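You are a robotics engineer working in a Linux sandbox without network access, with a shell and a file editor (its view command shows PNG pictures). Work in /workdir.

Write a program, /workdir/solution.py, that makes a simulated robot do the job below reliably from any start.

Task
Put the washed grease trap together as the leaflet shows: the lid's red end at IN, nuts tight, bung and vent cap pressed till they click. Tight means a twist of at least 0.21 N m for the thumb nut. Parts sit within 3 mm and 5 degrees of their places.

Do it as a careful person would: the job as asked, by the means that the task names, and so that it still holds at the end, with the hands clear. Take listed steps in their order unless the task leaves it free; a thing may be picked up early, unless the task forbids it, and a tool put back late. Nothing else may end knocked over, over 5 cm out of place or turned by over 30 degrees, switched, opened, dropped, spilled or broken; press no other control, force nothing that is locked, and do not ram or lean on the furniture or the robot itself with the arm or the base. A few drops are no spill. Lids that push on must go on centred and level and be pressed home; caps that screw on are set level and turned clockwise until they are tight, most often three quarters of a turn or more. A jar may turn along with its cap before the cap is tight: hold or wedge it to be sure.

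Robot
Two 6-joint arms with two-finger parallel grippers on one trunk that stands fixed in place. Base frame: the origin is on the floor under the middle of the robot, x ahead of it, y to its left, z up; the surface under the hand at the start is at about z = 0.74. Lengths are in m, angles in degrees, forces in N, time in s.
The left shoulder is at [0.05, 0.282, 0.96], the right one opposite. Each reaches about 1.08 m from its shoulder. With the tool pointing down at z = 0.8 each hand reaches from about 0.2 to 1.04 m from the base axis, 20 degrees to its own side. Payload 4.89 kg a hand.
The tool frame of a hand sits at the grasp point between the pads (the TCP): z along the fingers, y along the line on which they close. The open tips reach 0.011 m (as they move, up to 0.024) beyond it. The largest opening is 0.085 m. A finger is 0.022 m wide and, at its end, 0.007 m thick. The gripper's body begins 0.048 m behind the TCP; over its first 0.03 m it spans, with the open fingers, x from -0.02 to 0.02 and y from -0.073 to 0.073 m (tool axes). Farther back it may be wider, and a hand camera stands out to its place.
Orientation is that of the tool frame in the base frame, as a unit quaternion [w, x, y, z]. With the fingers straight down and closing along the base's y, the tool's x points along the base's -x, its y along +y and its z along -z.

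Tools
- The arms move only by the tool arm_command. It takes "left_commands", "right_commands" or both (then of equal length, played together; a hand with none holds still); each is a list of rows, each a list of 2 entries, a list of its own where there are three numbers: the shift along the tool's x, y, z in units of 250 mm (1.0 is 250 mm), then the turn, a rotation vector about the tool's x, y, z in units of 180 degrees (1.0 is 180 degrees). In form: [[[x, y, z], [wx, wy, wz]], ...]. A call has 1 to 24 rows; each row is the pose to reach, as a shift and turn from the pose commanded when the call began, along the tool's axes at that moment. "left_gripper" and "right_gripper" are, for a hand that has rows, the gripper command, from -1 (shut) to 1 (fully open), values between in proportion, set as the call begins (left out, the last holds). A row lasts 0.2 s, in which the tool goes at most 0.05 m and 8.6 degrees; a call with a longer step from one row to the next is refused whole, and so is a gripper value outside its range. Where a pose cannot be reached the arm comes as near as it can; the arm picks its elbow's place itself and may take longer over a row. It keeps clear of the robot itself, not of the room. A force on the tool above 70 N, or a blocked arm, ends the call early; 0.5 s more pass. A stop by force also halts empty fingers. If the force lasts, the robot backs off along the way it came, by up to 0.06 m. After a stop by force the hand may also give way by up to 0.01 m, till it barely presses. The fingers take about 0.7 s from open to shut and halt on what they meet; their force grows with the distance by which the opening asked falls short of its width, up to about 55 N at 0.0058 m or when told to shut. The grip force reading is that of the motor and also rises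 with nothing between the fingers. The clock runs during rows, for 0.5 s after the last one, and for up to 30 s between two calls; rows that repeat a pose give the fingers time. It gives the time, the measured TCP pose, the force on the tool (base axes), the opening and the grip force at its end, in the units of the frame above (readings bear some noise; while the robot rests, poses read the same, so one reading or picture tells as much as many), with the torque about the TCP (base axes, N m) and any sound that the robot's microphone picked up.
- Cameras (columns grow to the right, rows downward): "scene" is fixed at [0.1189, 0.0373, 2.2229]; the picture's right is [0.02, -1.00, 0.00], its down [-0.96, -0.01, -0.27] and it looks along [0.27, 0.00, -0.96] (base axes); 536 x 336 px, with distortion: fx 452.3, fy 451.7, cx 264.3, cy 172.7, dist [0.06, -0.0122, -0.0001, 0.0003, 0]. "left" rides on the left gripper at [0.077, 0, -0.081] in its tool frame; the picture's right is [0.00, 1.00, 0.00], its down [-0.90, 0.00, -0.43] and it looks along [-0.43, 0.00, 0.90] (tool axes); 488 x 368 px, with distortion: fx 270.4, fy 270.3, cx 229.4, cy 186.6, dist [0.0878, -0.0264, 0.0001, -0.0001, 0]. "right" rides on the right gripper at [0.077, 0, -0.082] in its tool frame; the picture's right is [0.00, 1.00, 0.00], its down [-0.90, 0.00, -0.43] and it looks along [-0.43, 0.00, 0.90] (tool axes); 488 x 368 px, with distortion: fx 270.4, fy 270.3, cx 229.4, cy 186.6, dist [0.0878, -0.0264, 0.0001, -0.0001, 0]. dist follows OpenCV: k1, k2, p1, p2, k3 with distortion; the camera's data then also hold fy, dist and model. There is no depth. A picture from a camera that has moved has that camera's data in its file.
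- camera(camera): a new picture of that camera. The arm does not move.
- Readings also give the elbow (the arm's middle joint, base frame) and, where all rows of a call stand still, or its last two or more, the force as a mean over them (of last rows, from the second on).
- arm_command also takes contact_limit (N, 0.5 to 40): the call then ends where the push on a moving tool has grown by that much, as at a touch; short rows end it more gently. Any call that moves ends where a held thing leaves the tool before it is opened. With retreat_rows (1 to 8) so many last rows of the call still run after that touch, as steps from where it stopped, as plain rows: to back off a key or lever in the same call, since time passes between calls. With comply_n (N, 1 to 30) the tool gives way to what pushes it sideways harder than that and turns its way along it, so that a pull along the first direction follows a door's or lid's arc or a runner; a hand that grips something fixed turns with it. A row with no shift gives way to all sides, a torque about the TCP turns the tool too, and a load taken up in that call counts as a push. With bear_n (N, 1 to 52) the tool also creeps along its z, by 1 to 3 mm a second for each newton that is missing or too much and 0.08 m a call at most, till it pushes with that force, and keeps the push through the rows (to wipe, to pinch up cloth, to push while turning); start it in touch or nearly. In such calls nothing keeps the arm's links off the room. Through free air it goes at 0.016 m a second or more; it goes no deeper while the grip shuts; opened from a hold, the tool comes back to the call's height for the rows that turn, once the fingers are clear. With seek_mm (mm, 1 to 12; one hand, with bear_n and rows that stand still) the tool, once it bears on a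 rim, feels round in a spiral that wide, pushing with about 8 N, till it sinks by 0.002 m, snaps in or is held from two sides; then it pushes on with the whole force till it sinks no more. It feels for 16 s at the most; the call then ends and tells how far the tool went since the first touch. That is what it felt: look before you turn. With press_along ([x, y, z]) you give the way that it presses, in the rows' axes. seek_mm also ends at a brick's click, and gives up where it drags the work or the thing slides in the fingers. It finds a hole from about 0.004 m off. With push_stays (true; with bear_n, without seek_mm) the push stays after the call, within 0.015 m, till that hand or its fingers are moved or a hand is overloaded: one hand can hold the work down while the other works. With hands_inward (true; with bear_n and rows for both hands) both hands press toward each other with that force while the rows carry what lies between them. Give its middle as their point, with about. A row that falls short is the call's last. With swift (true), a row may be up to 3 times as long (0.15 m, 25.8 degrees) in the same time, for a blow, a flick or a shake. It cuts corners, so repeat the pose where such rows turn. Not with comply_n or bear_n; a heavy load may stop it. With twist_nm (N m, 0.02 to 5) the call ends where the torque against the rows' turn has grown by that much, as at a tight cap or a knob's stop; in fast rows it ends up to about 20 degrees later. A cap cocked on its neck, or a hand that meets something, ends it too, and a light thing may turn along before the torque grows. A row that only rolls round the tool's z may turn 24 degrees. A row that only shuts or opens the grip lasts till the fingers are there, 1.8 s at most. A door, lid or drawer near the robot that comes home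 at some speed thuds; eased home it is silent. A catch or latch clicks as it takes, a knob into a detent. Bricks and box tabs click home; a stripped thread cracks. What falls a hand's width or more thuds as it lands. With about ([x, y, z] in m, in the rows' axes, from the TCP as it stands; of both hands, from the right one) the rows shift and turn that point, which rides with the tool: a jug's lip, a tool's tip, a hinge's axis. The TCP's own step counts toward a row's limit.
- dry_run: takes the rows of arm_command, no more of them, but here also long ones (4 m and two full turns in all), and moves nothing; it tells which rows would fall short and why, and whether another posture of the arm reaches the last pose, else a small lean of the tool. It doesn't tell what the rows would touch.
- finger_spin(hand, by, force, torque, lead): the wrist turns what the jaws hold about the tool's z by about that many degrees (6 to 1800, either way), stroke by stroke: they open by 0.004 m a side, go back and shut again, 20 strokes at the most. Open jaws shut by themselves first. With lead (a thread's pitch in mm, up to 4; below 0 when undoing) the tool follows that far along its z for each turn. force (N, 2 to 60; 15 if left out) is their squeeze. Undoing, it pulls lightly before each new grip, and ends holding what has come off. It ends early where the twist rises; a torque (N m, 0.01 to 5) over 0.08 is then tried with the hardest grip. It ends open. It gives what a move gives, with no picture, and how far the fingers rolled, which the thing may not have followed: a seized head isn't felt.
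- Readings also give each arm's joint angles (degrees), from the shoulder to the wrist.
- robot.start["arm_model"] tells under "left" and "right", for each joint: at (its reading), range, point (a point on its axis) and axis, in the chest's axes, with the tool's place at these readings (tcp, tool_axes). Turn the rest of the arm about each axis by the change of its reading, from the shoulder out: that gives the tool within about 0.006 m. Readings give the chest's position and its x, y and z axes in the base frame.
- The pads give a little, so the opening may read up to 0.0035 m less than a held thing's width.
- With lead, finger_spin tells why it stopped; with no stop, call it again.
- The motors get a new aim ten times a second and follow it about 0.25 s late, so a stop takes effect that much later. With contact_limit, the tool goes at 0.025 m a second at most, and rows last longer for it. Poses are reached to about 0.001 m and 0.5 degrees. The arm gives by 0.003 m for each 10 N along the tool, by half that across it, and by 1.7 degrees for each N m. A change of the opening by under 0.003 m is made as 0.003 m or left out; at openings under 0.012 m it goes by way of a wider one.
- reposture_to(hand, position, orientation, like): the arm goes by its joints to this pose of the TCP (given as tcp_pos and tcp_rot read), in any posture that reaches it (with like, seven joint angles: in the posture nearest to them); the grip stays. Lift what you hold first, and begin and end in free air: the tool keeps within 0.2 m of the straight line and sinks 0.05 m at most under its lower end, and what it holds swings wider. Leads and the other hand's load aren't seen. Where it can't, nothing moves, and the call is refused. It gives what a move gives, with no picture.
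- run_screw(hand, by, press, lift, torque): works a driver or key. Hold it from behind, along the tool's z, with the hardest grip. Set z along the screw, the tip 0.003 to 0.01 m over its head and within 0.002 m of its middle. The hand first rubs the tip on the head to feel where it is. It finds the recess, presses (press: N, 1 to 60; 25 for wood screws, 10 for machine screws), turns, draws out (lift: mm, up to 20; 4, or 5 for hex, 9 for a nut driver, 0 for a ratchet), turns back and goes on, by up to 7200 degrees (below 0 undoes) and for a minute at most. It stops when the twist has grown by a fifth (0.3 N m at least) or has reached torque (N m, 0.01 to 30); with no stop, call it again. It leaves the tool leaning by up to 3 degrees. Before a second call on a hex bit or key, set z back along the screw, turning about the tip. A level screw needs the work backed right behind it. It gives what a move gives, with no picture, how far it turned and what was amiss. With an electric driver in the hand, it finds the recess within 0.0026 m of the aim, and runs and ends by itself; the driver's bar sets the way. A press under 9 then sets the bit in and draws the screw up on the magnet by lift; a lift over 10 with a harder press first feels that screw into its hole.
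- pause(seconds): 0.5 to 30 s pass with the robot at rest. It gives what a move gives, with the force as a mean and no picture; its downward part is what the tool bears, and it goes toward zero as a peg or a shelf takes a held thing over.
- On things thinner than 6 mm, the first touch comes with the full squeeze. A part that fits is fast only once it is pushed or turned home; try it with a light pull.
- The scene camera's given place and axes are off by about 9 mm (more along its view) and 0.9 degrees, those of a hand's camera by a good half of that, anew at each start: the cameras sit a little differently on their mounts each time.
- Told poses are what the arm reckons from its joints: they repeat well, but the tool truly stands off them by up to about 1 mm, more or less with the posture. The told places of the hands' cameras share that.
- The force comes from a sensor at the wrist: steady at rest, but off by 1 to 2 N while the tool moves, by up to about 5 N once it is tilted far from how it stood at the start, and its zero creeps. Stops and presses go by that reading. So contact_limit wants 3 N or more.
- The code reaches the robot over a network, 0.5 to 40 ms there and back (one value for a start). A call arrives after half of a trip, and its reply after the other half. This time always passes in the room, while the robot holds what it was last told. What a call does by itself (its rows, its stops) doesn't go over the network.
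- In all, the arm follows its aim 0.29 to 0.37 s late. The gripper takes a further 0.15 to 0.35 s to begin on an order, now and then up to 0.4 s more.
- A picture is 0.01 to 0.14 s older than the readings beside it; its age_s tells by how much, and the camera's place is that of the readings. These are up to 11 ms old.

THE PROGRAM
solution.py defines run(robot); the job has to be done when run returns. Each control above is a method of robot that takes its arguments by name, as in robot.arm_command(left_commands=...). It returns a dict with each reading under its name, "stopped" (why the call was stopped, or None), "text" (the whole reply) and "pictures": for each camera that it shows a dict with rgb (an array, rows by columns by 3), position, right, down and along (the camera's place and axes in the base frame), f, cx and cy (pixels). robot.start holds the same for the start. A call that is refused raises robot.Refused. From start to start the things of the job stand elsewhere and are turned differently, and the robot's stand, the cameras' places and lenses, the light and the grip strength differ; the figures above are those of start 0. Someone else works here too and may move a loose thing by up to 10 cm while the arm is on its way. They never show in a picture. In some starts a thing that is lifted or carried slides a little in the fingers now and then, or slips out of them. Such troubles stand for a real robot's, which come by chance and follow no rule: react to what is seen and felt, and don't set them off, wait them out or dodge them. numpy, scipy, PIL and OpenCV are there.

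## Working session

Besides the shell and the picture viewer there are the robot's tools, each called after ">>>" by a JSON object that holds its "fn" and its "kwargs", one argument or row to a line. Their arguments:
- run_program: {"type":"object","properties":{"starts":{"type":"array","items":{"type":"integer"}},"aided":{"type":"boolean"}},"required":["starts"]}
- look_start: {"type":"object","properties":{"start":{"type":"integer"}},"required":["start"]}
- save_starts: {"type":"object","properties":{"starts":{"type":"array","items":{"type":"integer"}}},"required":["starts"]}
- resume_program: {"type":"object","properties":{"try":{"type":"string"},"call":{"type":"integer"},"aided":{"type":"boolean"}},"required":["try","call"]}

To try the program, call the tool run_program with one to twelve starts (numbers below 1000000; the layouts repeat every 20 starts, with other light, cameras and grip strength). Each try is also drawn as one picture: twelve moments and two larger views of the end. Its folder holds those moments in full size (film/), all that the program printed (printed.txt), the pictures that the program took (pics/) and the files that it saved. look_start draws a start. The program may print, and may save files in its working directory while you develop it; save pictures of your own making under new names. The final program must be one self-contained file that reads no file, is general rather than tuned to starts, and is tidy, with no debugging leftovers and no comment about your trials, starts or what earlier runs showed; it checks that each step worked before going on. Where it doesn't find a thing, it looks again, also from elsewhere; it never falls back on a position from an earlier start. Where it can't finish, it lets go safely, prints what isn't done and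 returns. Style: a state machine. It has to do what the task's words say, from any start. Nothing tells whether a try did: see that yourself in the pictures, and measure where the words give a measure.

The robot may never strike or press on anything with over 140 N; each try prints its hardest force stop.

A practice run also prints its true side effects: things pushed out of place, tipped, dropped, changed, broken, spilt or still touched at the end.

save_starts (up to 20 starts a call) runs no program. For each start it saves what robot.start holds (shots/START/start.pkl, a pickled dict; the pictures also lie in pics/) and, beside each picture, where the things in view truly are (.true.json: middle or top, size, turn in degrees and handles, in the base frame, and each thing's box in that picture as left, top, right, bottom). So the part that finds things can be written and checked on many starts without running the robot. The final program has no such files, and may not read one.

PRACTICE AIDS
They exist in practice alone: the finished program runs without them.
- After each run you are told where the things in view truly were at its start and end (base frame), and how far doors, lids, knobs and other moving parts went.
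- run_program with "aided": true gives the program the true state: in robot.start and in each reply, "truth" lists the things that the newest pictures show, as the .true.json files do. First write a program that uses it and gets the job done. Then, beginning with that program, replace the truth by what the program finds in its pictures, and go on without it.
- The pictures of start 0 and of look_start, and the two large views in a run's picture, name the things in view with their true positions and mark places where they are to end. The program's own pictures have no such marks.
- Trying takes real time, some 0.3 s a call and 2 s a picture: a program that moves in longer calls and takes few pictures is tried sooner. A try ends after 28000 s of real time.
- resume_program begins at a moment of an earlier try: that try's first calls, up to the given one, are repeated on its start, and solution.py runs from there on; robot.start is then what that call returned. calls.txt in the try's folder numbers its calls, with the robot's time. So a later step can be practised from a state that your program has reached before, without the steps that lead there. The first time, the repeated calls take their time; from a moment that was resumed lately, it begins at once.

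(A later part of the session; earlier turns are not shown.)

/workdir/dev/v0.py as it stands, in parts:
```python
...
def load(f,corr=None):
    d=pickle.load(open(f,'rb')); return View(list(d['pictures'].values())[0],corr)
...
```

View /workdir/dev/a.png

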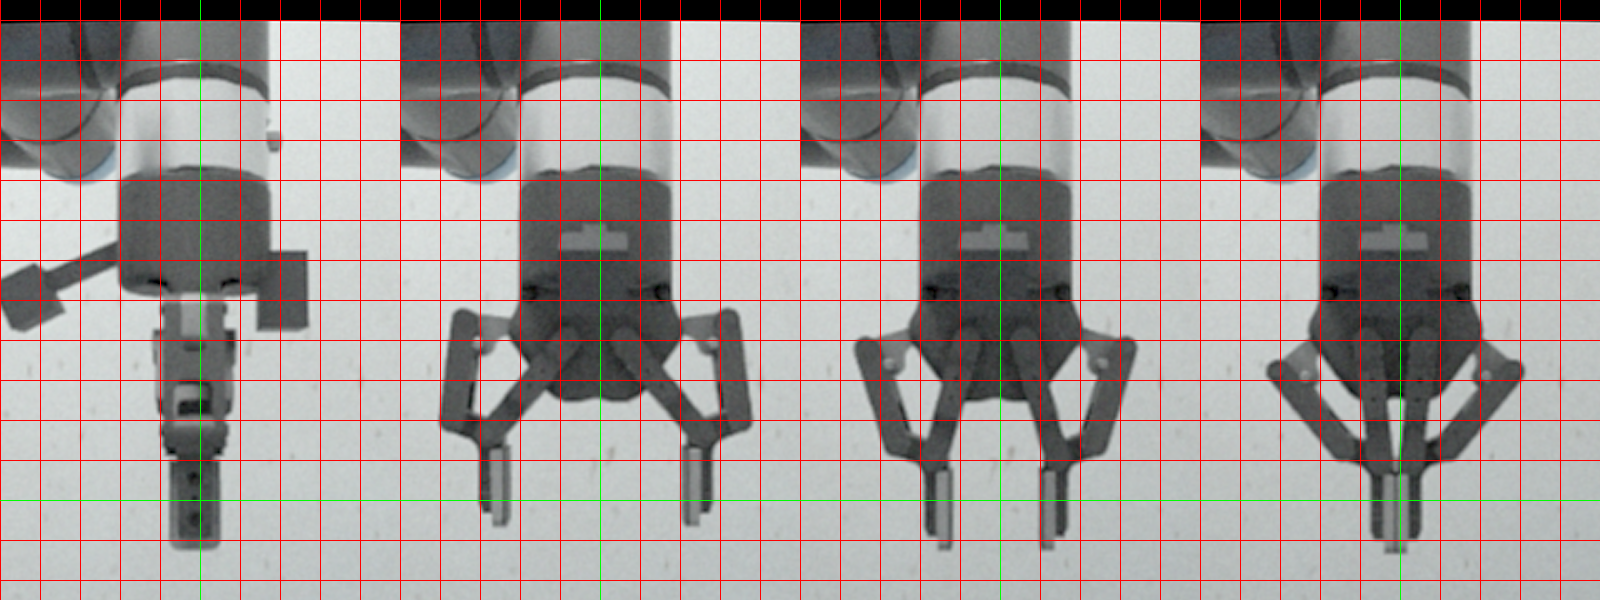

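```bash
cd /workdir
mkdir -p src && cat > src/10_head.py <<'E'
"""Puts the grease trap together with two arms and their hand cameras.

The job is a state machine whose states follow the leaflet: standpipe, hood, weir, baffles,
basket, lid, thumb nuts, bung and vent cap. Each part is found by its colour and outline,
picked up, measured in the hand, set in by feel and checked before the next one is begun.
Lengths are in metres and angles in degrees unless a name says otherwise.
"""
import itertools
from dataclasses import dataclass, replace

import cv2
import numpy as np
from scipy import ndimage
from scipy.optimize import least_squares
from scipy.spatial.transform import Rotation

HANDS = ("left", "right")
UP = np.array([0.0, 0.0, 1.0])
TABLE = 0.74


# ---------------------------------------------------------------------------------------------
# Frames
# ---------------------------------------------------------------------------------------------

def rot(axis, degrees):
    return Rotation.from_euler(axis, degrees, degrees=True).as_matrix()


def wrap(degrees):
    return (degrees + 180.0) % 360.0 - 180.0


def unit(v):
    return v / np.maximum(np.linalg.norm(v, axis=-1, keepdims=True), 1e-12)


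class Frame:
    """A rigid placement: origin p and axes R (as columns)."""

    def __init__(self, p=(0.0, 0.0, 0.0), R=None):
        self.p = np.array(p, float)
        self.R = np.eye(3) if R is None else np.array(R, float)

    @classmethod
    def upright(cls, p, yaw=0.0):
        return cls(p, rot("z", yaw))

    def __matmul__(self, other):
        return Frame(self.p + self.R @ other.p, self.R @ other.R)

    def __call__(self, points):
        return np.asarray(points, float) @ self.R.T + self.p

    def local(self, points):
        return (np.asarray(points, float) - self.p) @ self.R

    def inv(self):
        return Frame(-self.p @ self.R, self.R.T)

    def shifted(self, shift):
        return Frame(self.p + shift, self.R)

    def raised(self, height):
        return self.shifted(height * UP)

    def at_height(self, z):
        return self.raised(z - self.p[2])

    def nudged(self, step):
        """This frame moved by a shift and a rotation vector (radians) along its own axes."""
        return self @ Frame(step[:3], Rotation.from_rotvec(step[3:6]).as_matrix())

    @property
    def yaw(self):
        return float(np.degrees(np.arctan2(self.R[1, 0] - self.R[0, 1], self.R[0, 0] + self.R[1, 1])))

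    @property
    def lean(self):
        return float(np.degrees(np.arccos(np.clip(self.R[2, 2], -1.0, 1.0))))


FINGERS_DOWN = Frame(R=np.diag([-1.0, 1.0, -1.0]))
CAMERA_IN_TOOL = Frame((0.077, 0.0, -0.0815), rot("y", -25.5) @ rot("z", 90.0))


def tool_at(p, yaw=0.0, pitch=0.0, roll=0.0):
    """A downward tool at p; a positive pitch swings the fingers away from the camera's side."""
    return Frame(p, rot("z", yaw) @ rot("y", -pitch) @ rot("x", roll)) @ FINGERS_DOWN


def tool_angles(tool):
    """Yaw, pitch and roll of a tool frame, as tool_at takes them."""
    yaw, pitch, roll = Rotation.from_matrix(tool.R @ FINGERS_DOWN.R).as_euler("ZYX", degrees=True)
    return np.array([yaw, -pitch, roll])


E
cat > src/50_arm.py <<'E'
# ---------------------------------------------------------------------------------------------
# Arms
# ---------------------------------------------------------------------------------------------

FULL_OPEN = 0.085
ROW_SHIFT, ROW_TURN, ROWS_PER_CALL = 0.045, 8.0, 24


class Setback(Exception):
    """A step did not go as planned; the state machine decides how to go on."""


class Chain:
    """The kinematics of one arm, to judge reach before moving."""

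    def __init__(self, model, chest):
        used = [i for i, (low, high) in enumerate(model["range"]) if high > low]
        self.rest = np.array(model["at"])[used]
        self.range = np.array(model["range"])[used]
        self.points = chest(np.array(model["point"])[used])
        self.axes = unit(np.array(model["axis"])[used]) @ chest.R.T
        self.tool = chest @ Frame(model["tcp"], np.array(model["tool_axes"]).T)
        self.base = self.points[0]
        self.offset = float((self.tool.p - self.base) @ self.axes[1])
        self.wrist_length = float((self.tool.p - self.points[4]) @ self.tool.R[:, 2])
        self.rest_heading = self.heading(self.tool)

    def heading(self, tool):
        """The direction in which the arm points from its base when the tool stands so."""
        dx, dy = (tool.p - self.wrist_length * tool.R[:, 2] - self.base)[:2]
        side = np.clip(self.offset / max(np.hypot(dx, dy), 1e-6), -1.0, 1.0)
        return float(np.degrees(np.arctan2(dy, dx) - np.arcsin(side)))

    def forward(self, joints):
        turns = Rotation.from_rotvec(self.axes * np.radians(joints - self.rest)[:, None]).as_matrix()
        link, points, axes = Frame(), [], []
        for turn, point, axis in zip(turns, self.points, self.axes):
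            points.append(link(point))
            axes.append(link.R @ axis)
            link = link @ Frame(point - turn @ point, turn)
        return link @ self.tool, np.array(points), np.array(axes)

    def solve(self, tool):
        """Joint angles for this tool frame in the arm's usual posture, or None."""
        joints = self.rest.copy()
        swing = self.heading(tool) - self.rest_heading
        joints[0] += swing * np.sign(self.axes[0, 2])
        joints[5] += wrap(tool_angles(tool)[0] - tool_angles(self.tool)[0] - swing) * np.sign(self.axes[5, 2])
        for _ in range(25):
            now, points, axes = self.forward(joints)
            error = np.r_[tool.p - now.p, Rotation.from_matrix(tool.R @ now.R.T).as_rotvec()]
            if np.abs(error).max() < 5e-4:
                joints[5] = wrap(joints[5])
                return joints
            jacobian = np.vstack([np.cross(axes, now.p - points).T, axes.T])
            step = np.linalg.solve(jacobian.T @ jacobian + 1e-5 * np.eye(6), jacobian.T @ error)
            joints += np.degrees(step) * min(1.0, 0.5 / np.abs(step).max())
            joints[2] = max(joints[2], self.range[2, 0])
        return None

    def margin(self, tool):
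        """How many degrees the nearest joint is from its end or from a stretched or aligned posture."""
        joints = self.solve(tool)
        if joints is None:
            return -1.0
        to_end = np.minimum(joints - self.range[:, 0], self.range[:, 1] - joints)
        to_end[2] = min(to_end[2], joints[2] - 12.0)
        to_end[4] = min(joints[4] - 25.0, 155.0 - joints[4])
        return float(to_end.min())


class Arm:
    """One arm with its gripper and camera. `tool` is the pose that it was last told to hold."""

    def __init__(self, robot, name, chest):
        self.robot, self.name = robot, name
        self.chain = Chain(robot.start["arm_model"][name], chest)
        self.reading = robot.start
        self.tool = self.measured
        self.mount = np.zeros(6)

    @property
    def measured(self):
        w, x, y, z = self.reading[f"{self.name}_tcp_rot"]
        return Frame(self.reading[f"{self.name}_tcp_pos"], Rotation.from_quat([x, y, z, w]).as_matrix())

    @property
    def width(self):
        return self.reading[f"{self.name}_width"]

    @property
    def force(self):
        return np.array(self.reading[f"{self.name}_contact_force"])

    @property
    def torque(self):
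        return np.array(self.reading[f"{self.name}_wrist_torque"])

    def path(self, start, goal, step=ROW_SHIFT, turn=ROW_TURN):
        """Poses along a straight line that turn the way the wrist has room for."""
        ends = []
        for tool in (start, goal):
            angles = tool_angles(tool)
            heading = self.chain.heading(tool)
            angles[0] = heading + wrap(angles[0] - heading)
            ends.append(angles)
        change = ends[1] - ends[0]
        if abs(wrap(change[0])) < 3.0:
            change[0] = wrap(change[0])
        count = int(np.ceil(max(np.linalg.norm(goal.p - start.p) / step, np.linalg.norm(change) / turn, 1.0)))
        return [tool_at(start.p + (goal.p - start.p) * k / count, *(ends[0] + change * k / count))
                for k in range(1, count + 1)]

    def rows(self, poses):
        steps = [self.tool.inv() @ pose for pose in poses]
        return [[(step.p / 0.25).tolist(), (Rotation.from_matrix(step.R).as_rotvec() / np.pi).tolist()]
                for step in steps]

    def follow(self, poses, opening=None, **options):
        """Plays the poses; returns why the arm stopped early, or None."""
        if opening is not None:
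            options[f"{self.name}_gripper"] = float(np.clip(2.0 * opening / FULL_OPEN - 1.0, -1.0, 1.0))
        for first in range(0, len(poses), ROWS_PER_CALL):
            part = poses[first:first + ROWS_PER_CALL]
            self.reading = self.robot.arm_command(**{f"{self.name}_commands": self.rows(part)}, **options)
            self.tool = part[-1]
            if self.reading["stopped"] or np.linalg.norm(self.measured.p - self.tool.p) > 0.008 \
                    or {"bear_n", "comply_n"} & options.keys():
                self.tool = self.measured
            if self.reading["stopped"]:
                return self.reading["stopped"]
        return None

    def move(self, *goals, step=ROW_SHIFT, turn=ROW_TURN, settle=0, **options):
        poses = [self.tool]
        for goal in goals:
            poses += self.path(poses[-1], goal, step, turn)
        return self.follow(poses[1:] + [poses[-1]] * settle, **options)

    def look(self):
        """A picture from where the hand stands still."""
        picture = self.robot.camera(camera=self.name)["pictures"][self.name]
        view = View(picture, self.mount, self.width)
        self.tool = view.tool
        return view


E
cat > src/20_view.py <<'E'
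class View:
    def __init__(self, picture, mount, width):
        u, _, vt = np.linalg.svd(np.array([picture["right"], picture["down"], picture["along"]]).T)
        self.told = Frame(picture["position"], u @ vt)
        self.tool = self.told @ CAMERA_IN_TOOL.inv()
        self.picture=picture
E
cat > dev/h_collect.py <<'E'

def run(robot):
    import pickle
    chest=Frame(robot.start['chest position'],np.array(robot.start['chest axes']).T)
    A={h:Arm(robot,h,chest) for h in HANDS}
    T={}
    def note(tr):
        for t in tr:
            L=T.setdefault(t['name'],[])
            if not any(np.linalg.norm(np.array(t['centre'])-u['centre'])<0.01 for u in L): L.append(t)
    note(robot.start['truth'])
    data=[]
    def shot(a,tag,tool,**kw):
        if a.chain.margin(tool)<3: print('unreachable',tag); return False
        hi=max(1.06,a.tool.p[2]); way=[]
        if a.tool.p[2]<1.05: way.append(a.tool.at_height(1.06))
        if tool.p[2]<1.05: way.append(tool.at_height(1.06))
        if any(a.chain.margin(w)<0 for w in way): print('unreachable way',tag); return False
        st=a.move(*way,tool,settle=2,**kw)
        if st: print('STOP',tag,st)
        r=robot.camera(camera=a.name); note(r['truth'])
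        data.append(dict(tag=tag,hand=a.name,pic=r['pictures'][a.name],width=a.width,tcp=a.reading[a.name+'_tcp_pos'],rot=a.reading[a.name+'_tcp_rot'],truth=r['truth']))
        e=np.linalg.norm(a.measured.p-tool.p)
        if e>0.003: print('short',tag,e,a.reading['text'][-300:])
        a.tool=View(r['pictures'][a.name],None,None).tool
        return True
    def cam(c,yaw,pitch):
        t=tool_at((0,0,0),yaw,pitch); return t.shifted(np.array(c)-t(CAMERA_IN_TOOL.p))
    def aim(target,dist,yaw,pitch,off=13):
        t=tool_at((0,0,0),yaw,pitch); d=t.R@np.array([-np.sin(np.radians(off)),0,np.cos(np.radians(off))])
        return cam(np.array(target)-d*dist,yaw,pitch)
    park={'left':tool_at((0.30,0.42,1.2)),'right':tool_at((0.30,-0.45,1.2))}
    L,R=A['left'],A['right']
    R.move(R.tool.at_height(1.15),park['right'])
    shot(L,'survey',cam((0.52,0.25,1.33),0,0)); shot(L,'survey',cam((0.42,0.25,1.36),0,-15))
    tk=T['grease trap tank'][0]; tc=np.array(tk['centre'][:2]+[0.88])
    def calib(a):
        hd=a.chain.heading(tool_at(tc))
        for dyaw,d in((-75,0.27),(0,0.26),(75,0.27)):
            for lean in (0,10,20,30,40):
                t=aim(tc,d+lean*0.002,hd+dyaw,-5)
                k=rot('z',hd)@rot('y',-lean)@rot('z',-hd)
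                t=Frame(tc+k@(t.p-tc),k@t.R)
                if a.chain.margin(t)>8: shot(a,'calib',t); break
            else: print('no calib',a.name,dyaw)
    calib(L)
    def hover(a,name,k,top,h,yaws,tag=None,pitch=0):
        t=T[name][k]; p=np.array(t['centre'][:2]+[top+h])
        for y in yaws:
            if shot(a,(tag or name)+f'#{k}',tool_at(p,y,pitch)): return
    ld=T['grease trap lid'][0]; y=wrap(2*ld['yaw'])/2
    shot(L,'lid',aim(ld['centre'],0.36,y,0)); hover(L,'grease trap lid',0,0.789,0.08,[y])
    for k in range(4): hover(L,'thumb nut',k,0.756,0.15,[0])
    hover(L,'inspection bung',0,0.761,0.15,[0])
    L.move(L.tool.at_height(1.1),park['left'])
    shot(R,'survey',cam((0.42,-0.15,1.36),0,-15)); shot(R,'survey',cam((0.52,-0.15,1.33),0,0))
    calib(R)
    hover(R,'vent cap',0,0.765,0.12,[0]); hover(R,'standpipe',0,0.804,0.1,[0]); hover(R,'pipe hood',0,0.788,0.1,[0])
    b=T['scrap basket'][0]; y=wrap(2*(b['yaw']+90))/2; hover(R,'scrap basket',0,0.835,0.08,[y])
    w=T['weir plate'][0]; y=wrap(2*(w['yaw']+90))/2
    c=np.array(T['baffle holder'][0]['centre'][:2]+[0.85])
    shot(R,'rack',aim(c,0.27,y,0)); shot(R,'rackside',aim(c,0.29,y+90,15));shot(R,'rackside',aim(c,0.29,y-90,15))
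    shot(R,'rackdiag',aim(c,0.29,y+45,10))
    hover(R,'weir plate',0,0.876,0.06,[y])
    R.move(R.tool.at_height(1.1))
    pickle.dump(dict(data=data,truth=T),open('data.pkl','wb'))
E
cat > dev/build.sh <<'E'
#!/bin/bash
cd /workdir; cat src/*.py > solution.py; cp solution.py dev/core.py
[ -n "$1" ] && cat dev/h_$1.py >> solution.py
python3 -c "import ast;ast.parse(open('solution.py').read())"
E
chmod +x dev/build.sh; dev/build.sh collect; cd dev; python3 - <<'E'
from core import *
import pickle,time
s=pickle.load(open('../shots/0/start.pkl','rb'))
chest=Frame(s['chest position'],np.array(s['chest axes']).T)
for h in HANDS:
    c=Chain(s['arm_model'][h],chest); print(c.offset,c.wrist_length,c.rest_heading)
    p=s['pictures'][h]; v=View(p,None,None); print(v.tool.p,v.tool.R.round(4),s[h+'_tcp_pos'])
c=Chain(s['arm_model']['left'],chest)
t=time.time();print(c.solve(tool_at((0.5,0.35,1.15))),time.time()-t)
c=Chain(s['arm_model']['right'],chest)
print(c.solve(tool_at((0.5,0.0283,1.2061),90,60)),c.margin(tool_at((0.3,-0.45,1.2))),c.margin(tool_at((0.66,0.29,1.0))),c.margin(tool_at((0.66,0.29,1.0),0,30)))
E
```

```text
-0.13386219986264158 0.241965679978509 -4.119113572335485
[0.68599127 0.24139455 1.02959181] [[-1.e+00 -9.e-04 -1.e-04]
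 [-9.e-04  1.e+00  3.e-04]
 [ 1.e-04  3.e-04 -1.e+00]] [0.6858, 0.241, 1.0295]
0.13396054940888172 0.2420200200032032 -0.5328813740256171
[ 0.63492611 -0.29185797  1.12721934] [[-1.0e+00 -7.0e-04  1.5e-03]
 [-7.0e-04  1.0e+00 -2.0e-04]
 [-1.5e-03 -2.0e-04 -1.0e+00]] [0.634, -0.2912, 1.1274]
[-8.42174468 -9.02543668 97.22833448 88.2000965  89.9953746  -8.45333255] 0.0013659000396728516
[ 12.9120361    1.13525398 102.72929162 125.06240038  32.43132094
 -65.32261554] 56.956334484625984 -1.0 21.544165057144454
```

>>> {"fn": "run_program", "kwargs": {
  "starts": [0,9],
  "aided": true
}}

```text
start 0: the program ran to its end; ended at 95 s after 56 calls; force stops 0; side effects: none; picture: runs/004_start0/film.png
truly, at the start (base frame, m): grease trap tank middle [0.61, 0.131, 0.819], turned -80.0 degrees; baffle plate middle [0.695, -0.255, 0.811], turned -80.0 degrees; weir plate middle [0.688, -0.214, 0.811], turned -80.0 degrees; baffle plate middle [0.702, -0.294, 0.811], turned -80.0 degrees; scrap basket middle [0.656, -0.122, 0.787], turned -83.0 degrees; standpipe middle [0.515, -0.189, 0.772], turned 74.0 degrees; pipe hood middle [0.41, -0.14, 0.764], turned -2.0 degrees; grease trap lid middle [0.559, 0.474, 0.764], turned 165.0 degrees; thumb nut middle [0.446, 0.275, 0.748], turned -107.0 degrees; thumb nut middle [0.441, 0.214, 0.748], turned 73.0 degrees; thumb nut middle [0.371, 0.23, 0.748], turned 106.0 degrees; thumb nut middle [0.409, 0.096, 0.748], turned 72.0 degrees; inspection bung middle [0.424, -0.009, 0.75], turned 79.0 degrees; vent cap middle [0.407, -0.076, 0.752], turned -14.0 degrees; grease trap leaflet middle [0.934, 0.221, 0.873], turned -90.0 degrees; baffle holder middle [0.695, -0.253, 0.758], turned -80.0 degrees
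truly, at the end (base frame, m): grease trap tank middle [0.61, 0.131, 0.819], turned -80.0 degrees; baffle plate middle [0.695, -0.255, 0.811], turned -80.0 degrees; weir plate middle [0.688, -0.214, 0.811], turned -80.0 degrees; baffle plate middle [0.702, -0.294, 0.811], turned -80.0 degrees; scrap basket middle [0.656, -0.122, 0.787], turned -83.0 degrees; standpipe middle [0.515, -0.189, 0.772], turned 74.0 degrees; pipe hood middle [0.41, -0.14, 0.764], turned -2.0 degrees; grease trap lid middle [0.559, 0.474, 0.764], turned 165.0 degrees; thumb nut middle [0.446, 0.275, 0.748], turned -107.0 degrees; thumb nut middle [0.441, 0.214, 0.748], turned 73.0 degrees; thumb nut middle [0.371, 0.23, 0.748], turned 106.0 degrees; thumb nut middle [0.409, 0.096, 0.748], turned 72.0 degrees; inspection bung middle [0.424, -0.009, 0.75], turned 79.0 degrees; vent cap middle [0.407, -0.076, 0.752], turned -14.0 degrees; baffle holder middle [0.695, -0.253, 0.758], turned -80.0 degrees; filter cup middle [0.635, -0.42, 0.755], turned -90.0 degrees

start 9: the program ran to its end; ended at 98 s after 56 calls; force stops 0; side effects: none; picture: runs/004_start9/film.png
truly, at the start (base frame, m): grease trap tank middle [0.741, 0.149, 0.819], turned 179.0 degrees; baffle plate middle [0.829, -0.26, 0.811], turned -105.0 degrees; weir plate middle [0.84, -0.22, 0.811], turned -105.0 degrees; baffle plate middle [0.819, -0.299, 0.811], turned -105.0 degrees; scrap basket middle [0.794, -0.068, 0.787], turned 1.0 degrees; standpipe middle [0.478, -0.094, 0.772], turned 59.0 degrees; pipe hood middle [0.622, -0.111, 0.764], turned 166.0 degrees; grease trap lid middle [0.662, 0.449, 0.764], turned 73.0 degrees; thumb nut middle [0.467, 0.27, 0.748], turned -98.0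 degrees; thumb nut middle [0.497, 0.216, 0.748], turned -28.0 degrees; thumb nut middle [0.521, 0.164, 0.748], turned 90.0 degrees; thumb nut middle [0.517, 0.096, 0.748], turned -67.0 degrees; inspection bung middle [0.51, 0.01, 0.75], turned 89.0 degrees; vent cap middle [0.705, -0.036, 0.752], turned 56.0 degrees; knurled nut middle [0.545, -0.38, 0.749], turned 90.0 degrees; bearing ring middle [0.625, -0.38, 0.744], turned -90.0 degrees
truly, at the end (base frame, m): grease trap tank middle [0.741, 0.149, 0.819], turned 179.0 degrees; baffle plate middle [0.829, -0.26, 0.811], turned -105.0 degrees; weir plate middle [0.84, -0.22, 0.811], turned -105.0 degrees; baffle plate middle [0.819, -0.299, 0.811], turned -105.0 degrees; scrap basket middle [0.794, -0.068, 0.787], turned 1.0 degrees; standpipe middle [0.478, -0.094, 0.772], turned 59.0 degrees; pipe hood middle [0.622, -0.111, 0.764], turned 166.0 degrees; grease trap lid middle [0.662, 0.449, 0.764], turned 73.0 degrees; thumb nut middle [0.467, 0.27, 0.748], turned -98.0 degrees; thumb nut middle [0.497, 0.216, 0.748], turned -28.0 degrees; thumb nut middle [0.521, 0.164, 0.748], turned 90.0 degrees; thumb nut middle [0.517, 0.096, 0.748], turned -67.0 degrees; inspection bung middle [0.51, 0.01, 0.75], turned 89.0 degrees; vent cap middle [0.705, -0.036, 0.752], turned 56.0 degrees; baffle holder middle [0.83, -0.258, 0.758], turned -105.0 degrees; filter cup middle [0.735, -0.42, 0.755], turned -90.0 degrees
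```

```bash
cd /workdir; cat > dev/dump.py <<'E'
import sys,pickle,glob,numpy as np,cv2
# dump.py run_dir out cols scale [tag filter...]
d=pickle.load(open(sys.argv[1]+'/data.pkl','rb'))['data']; cols,sc=int(sys.argv[3]),float(sys.argv[4])
ims=[]
for i,e in enumerate(d):
    if sys.argv[5:] and not any(t in e['tag'] for t in sys.argv[5:]): continue
    im=cv2.resize(e['pic']['rgb'][::-1,::-1,::-1].copy(),None,fx=sc,fy=sc,interpolation=cv2.INTER_AREA if sc<1 else cv2.INTER_CUBIC)
    cv2.putText(im,f"{i} {e['hand'][0]} {e['tag']}",(4,14),0,0.5,(0,255,0),1); ims.append(im)
while len(ims)%cols: ims.append(ims[0]*0)
cv2.imwrite(sys.argv[2],np.vstack([np.hstack(ims[k:k+cols]) for k in range(0,len(ims),cols)]))
E
python3 dev/dump.py $(ls -d runs/*_start9 | tail -1) dev/a.png 5 0.7
```

```text
(no output)
```

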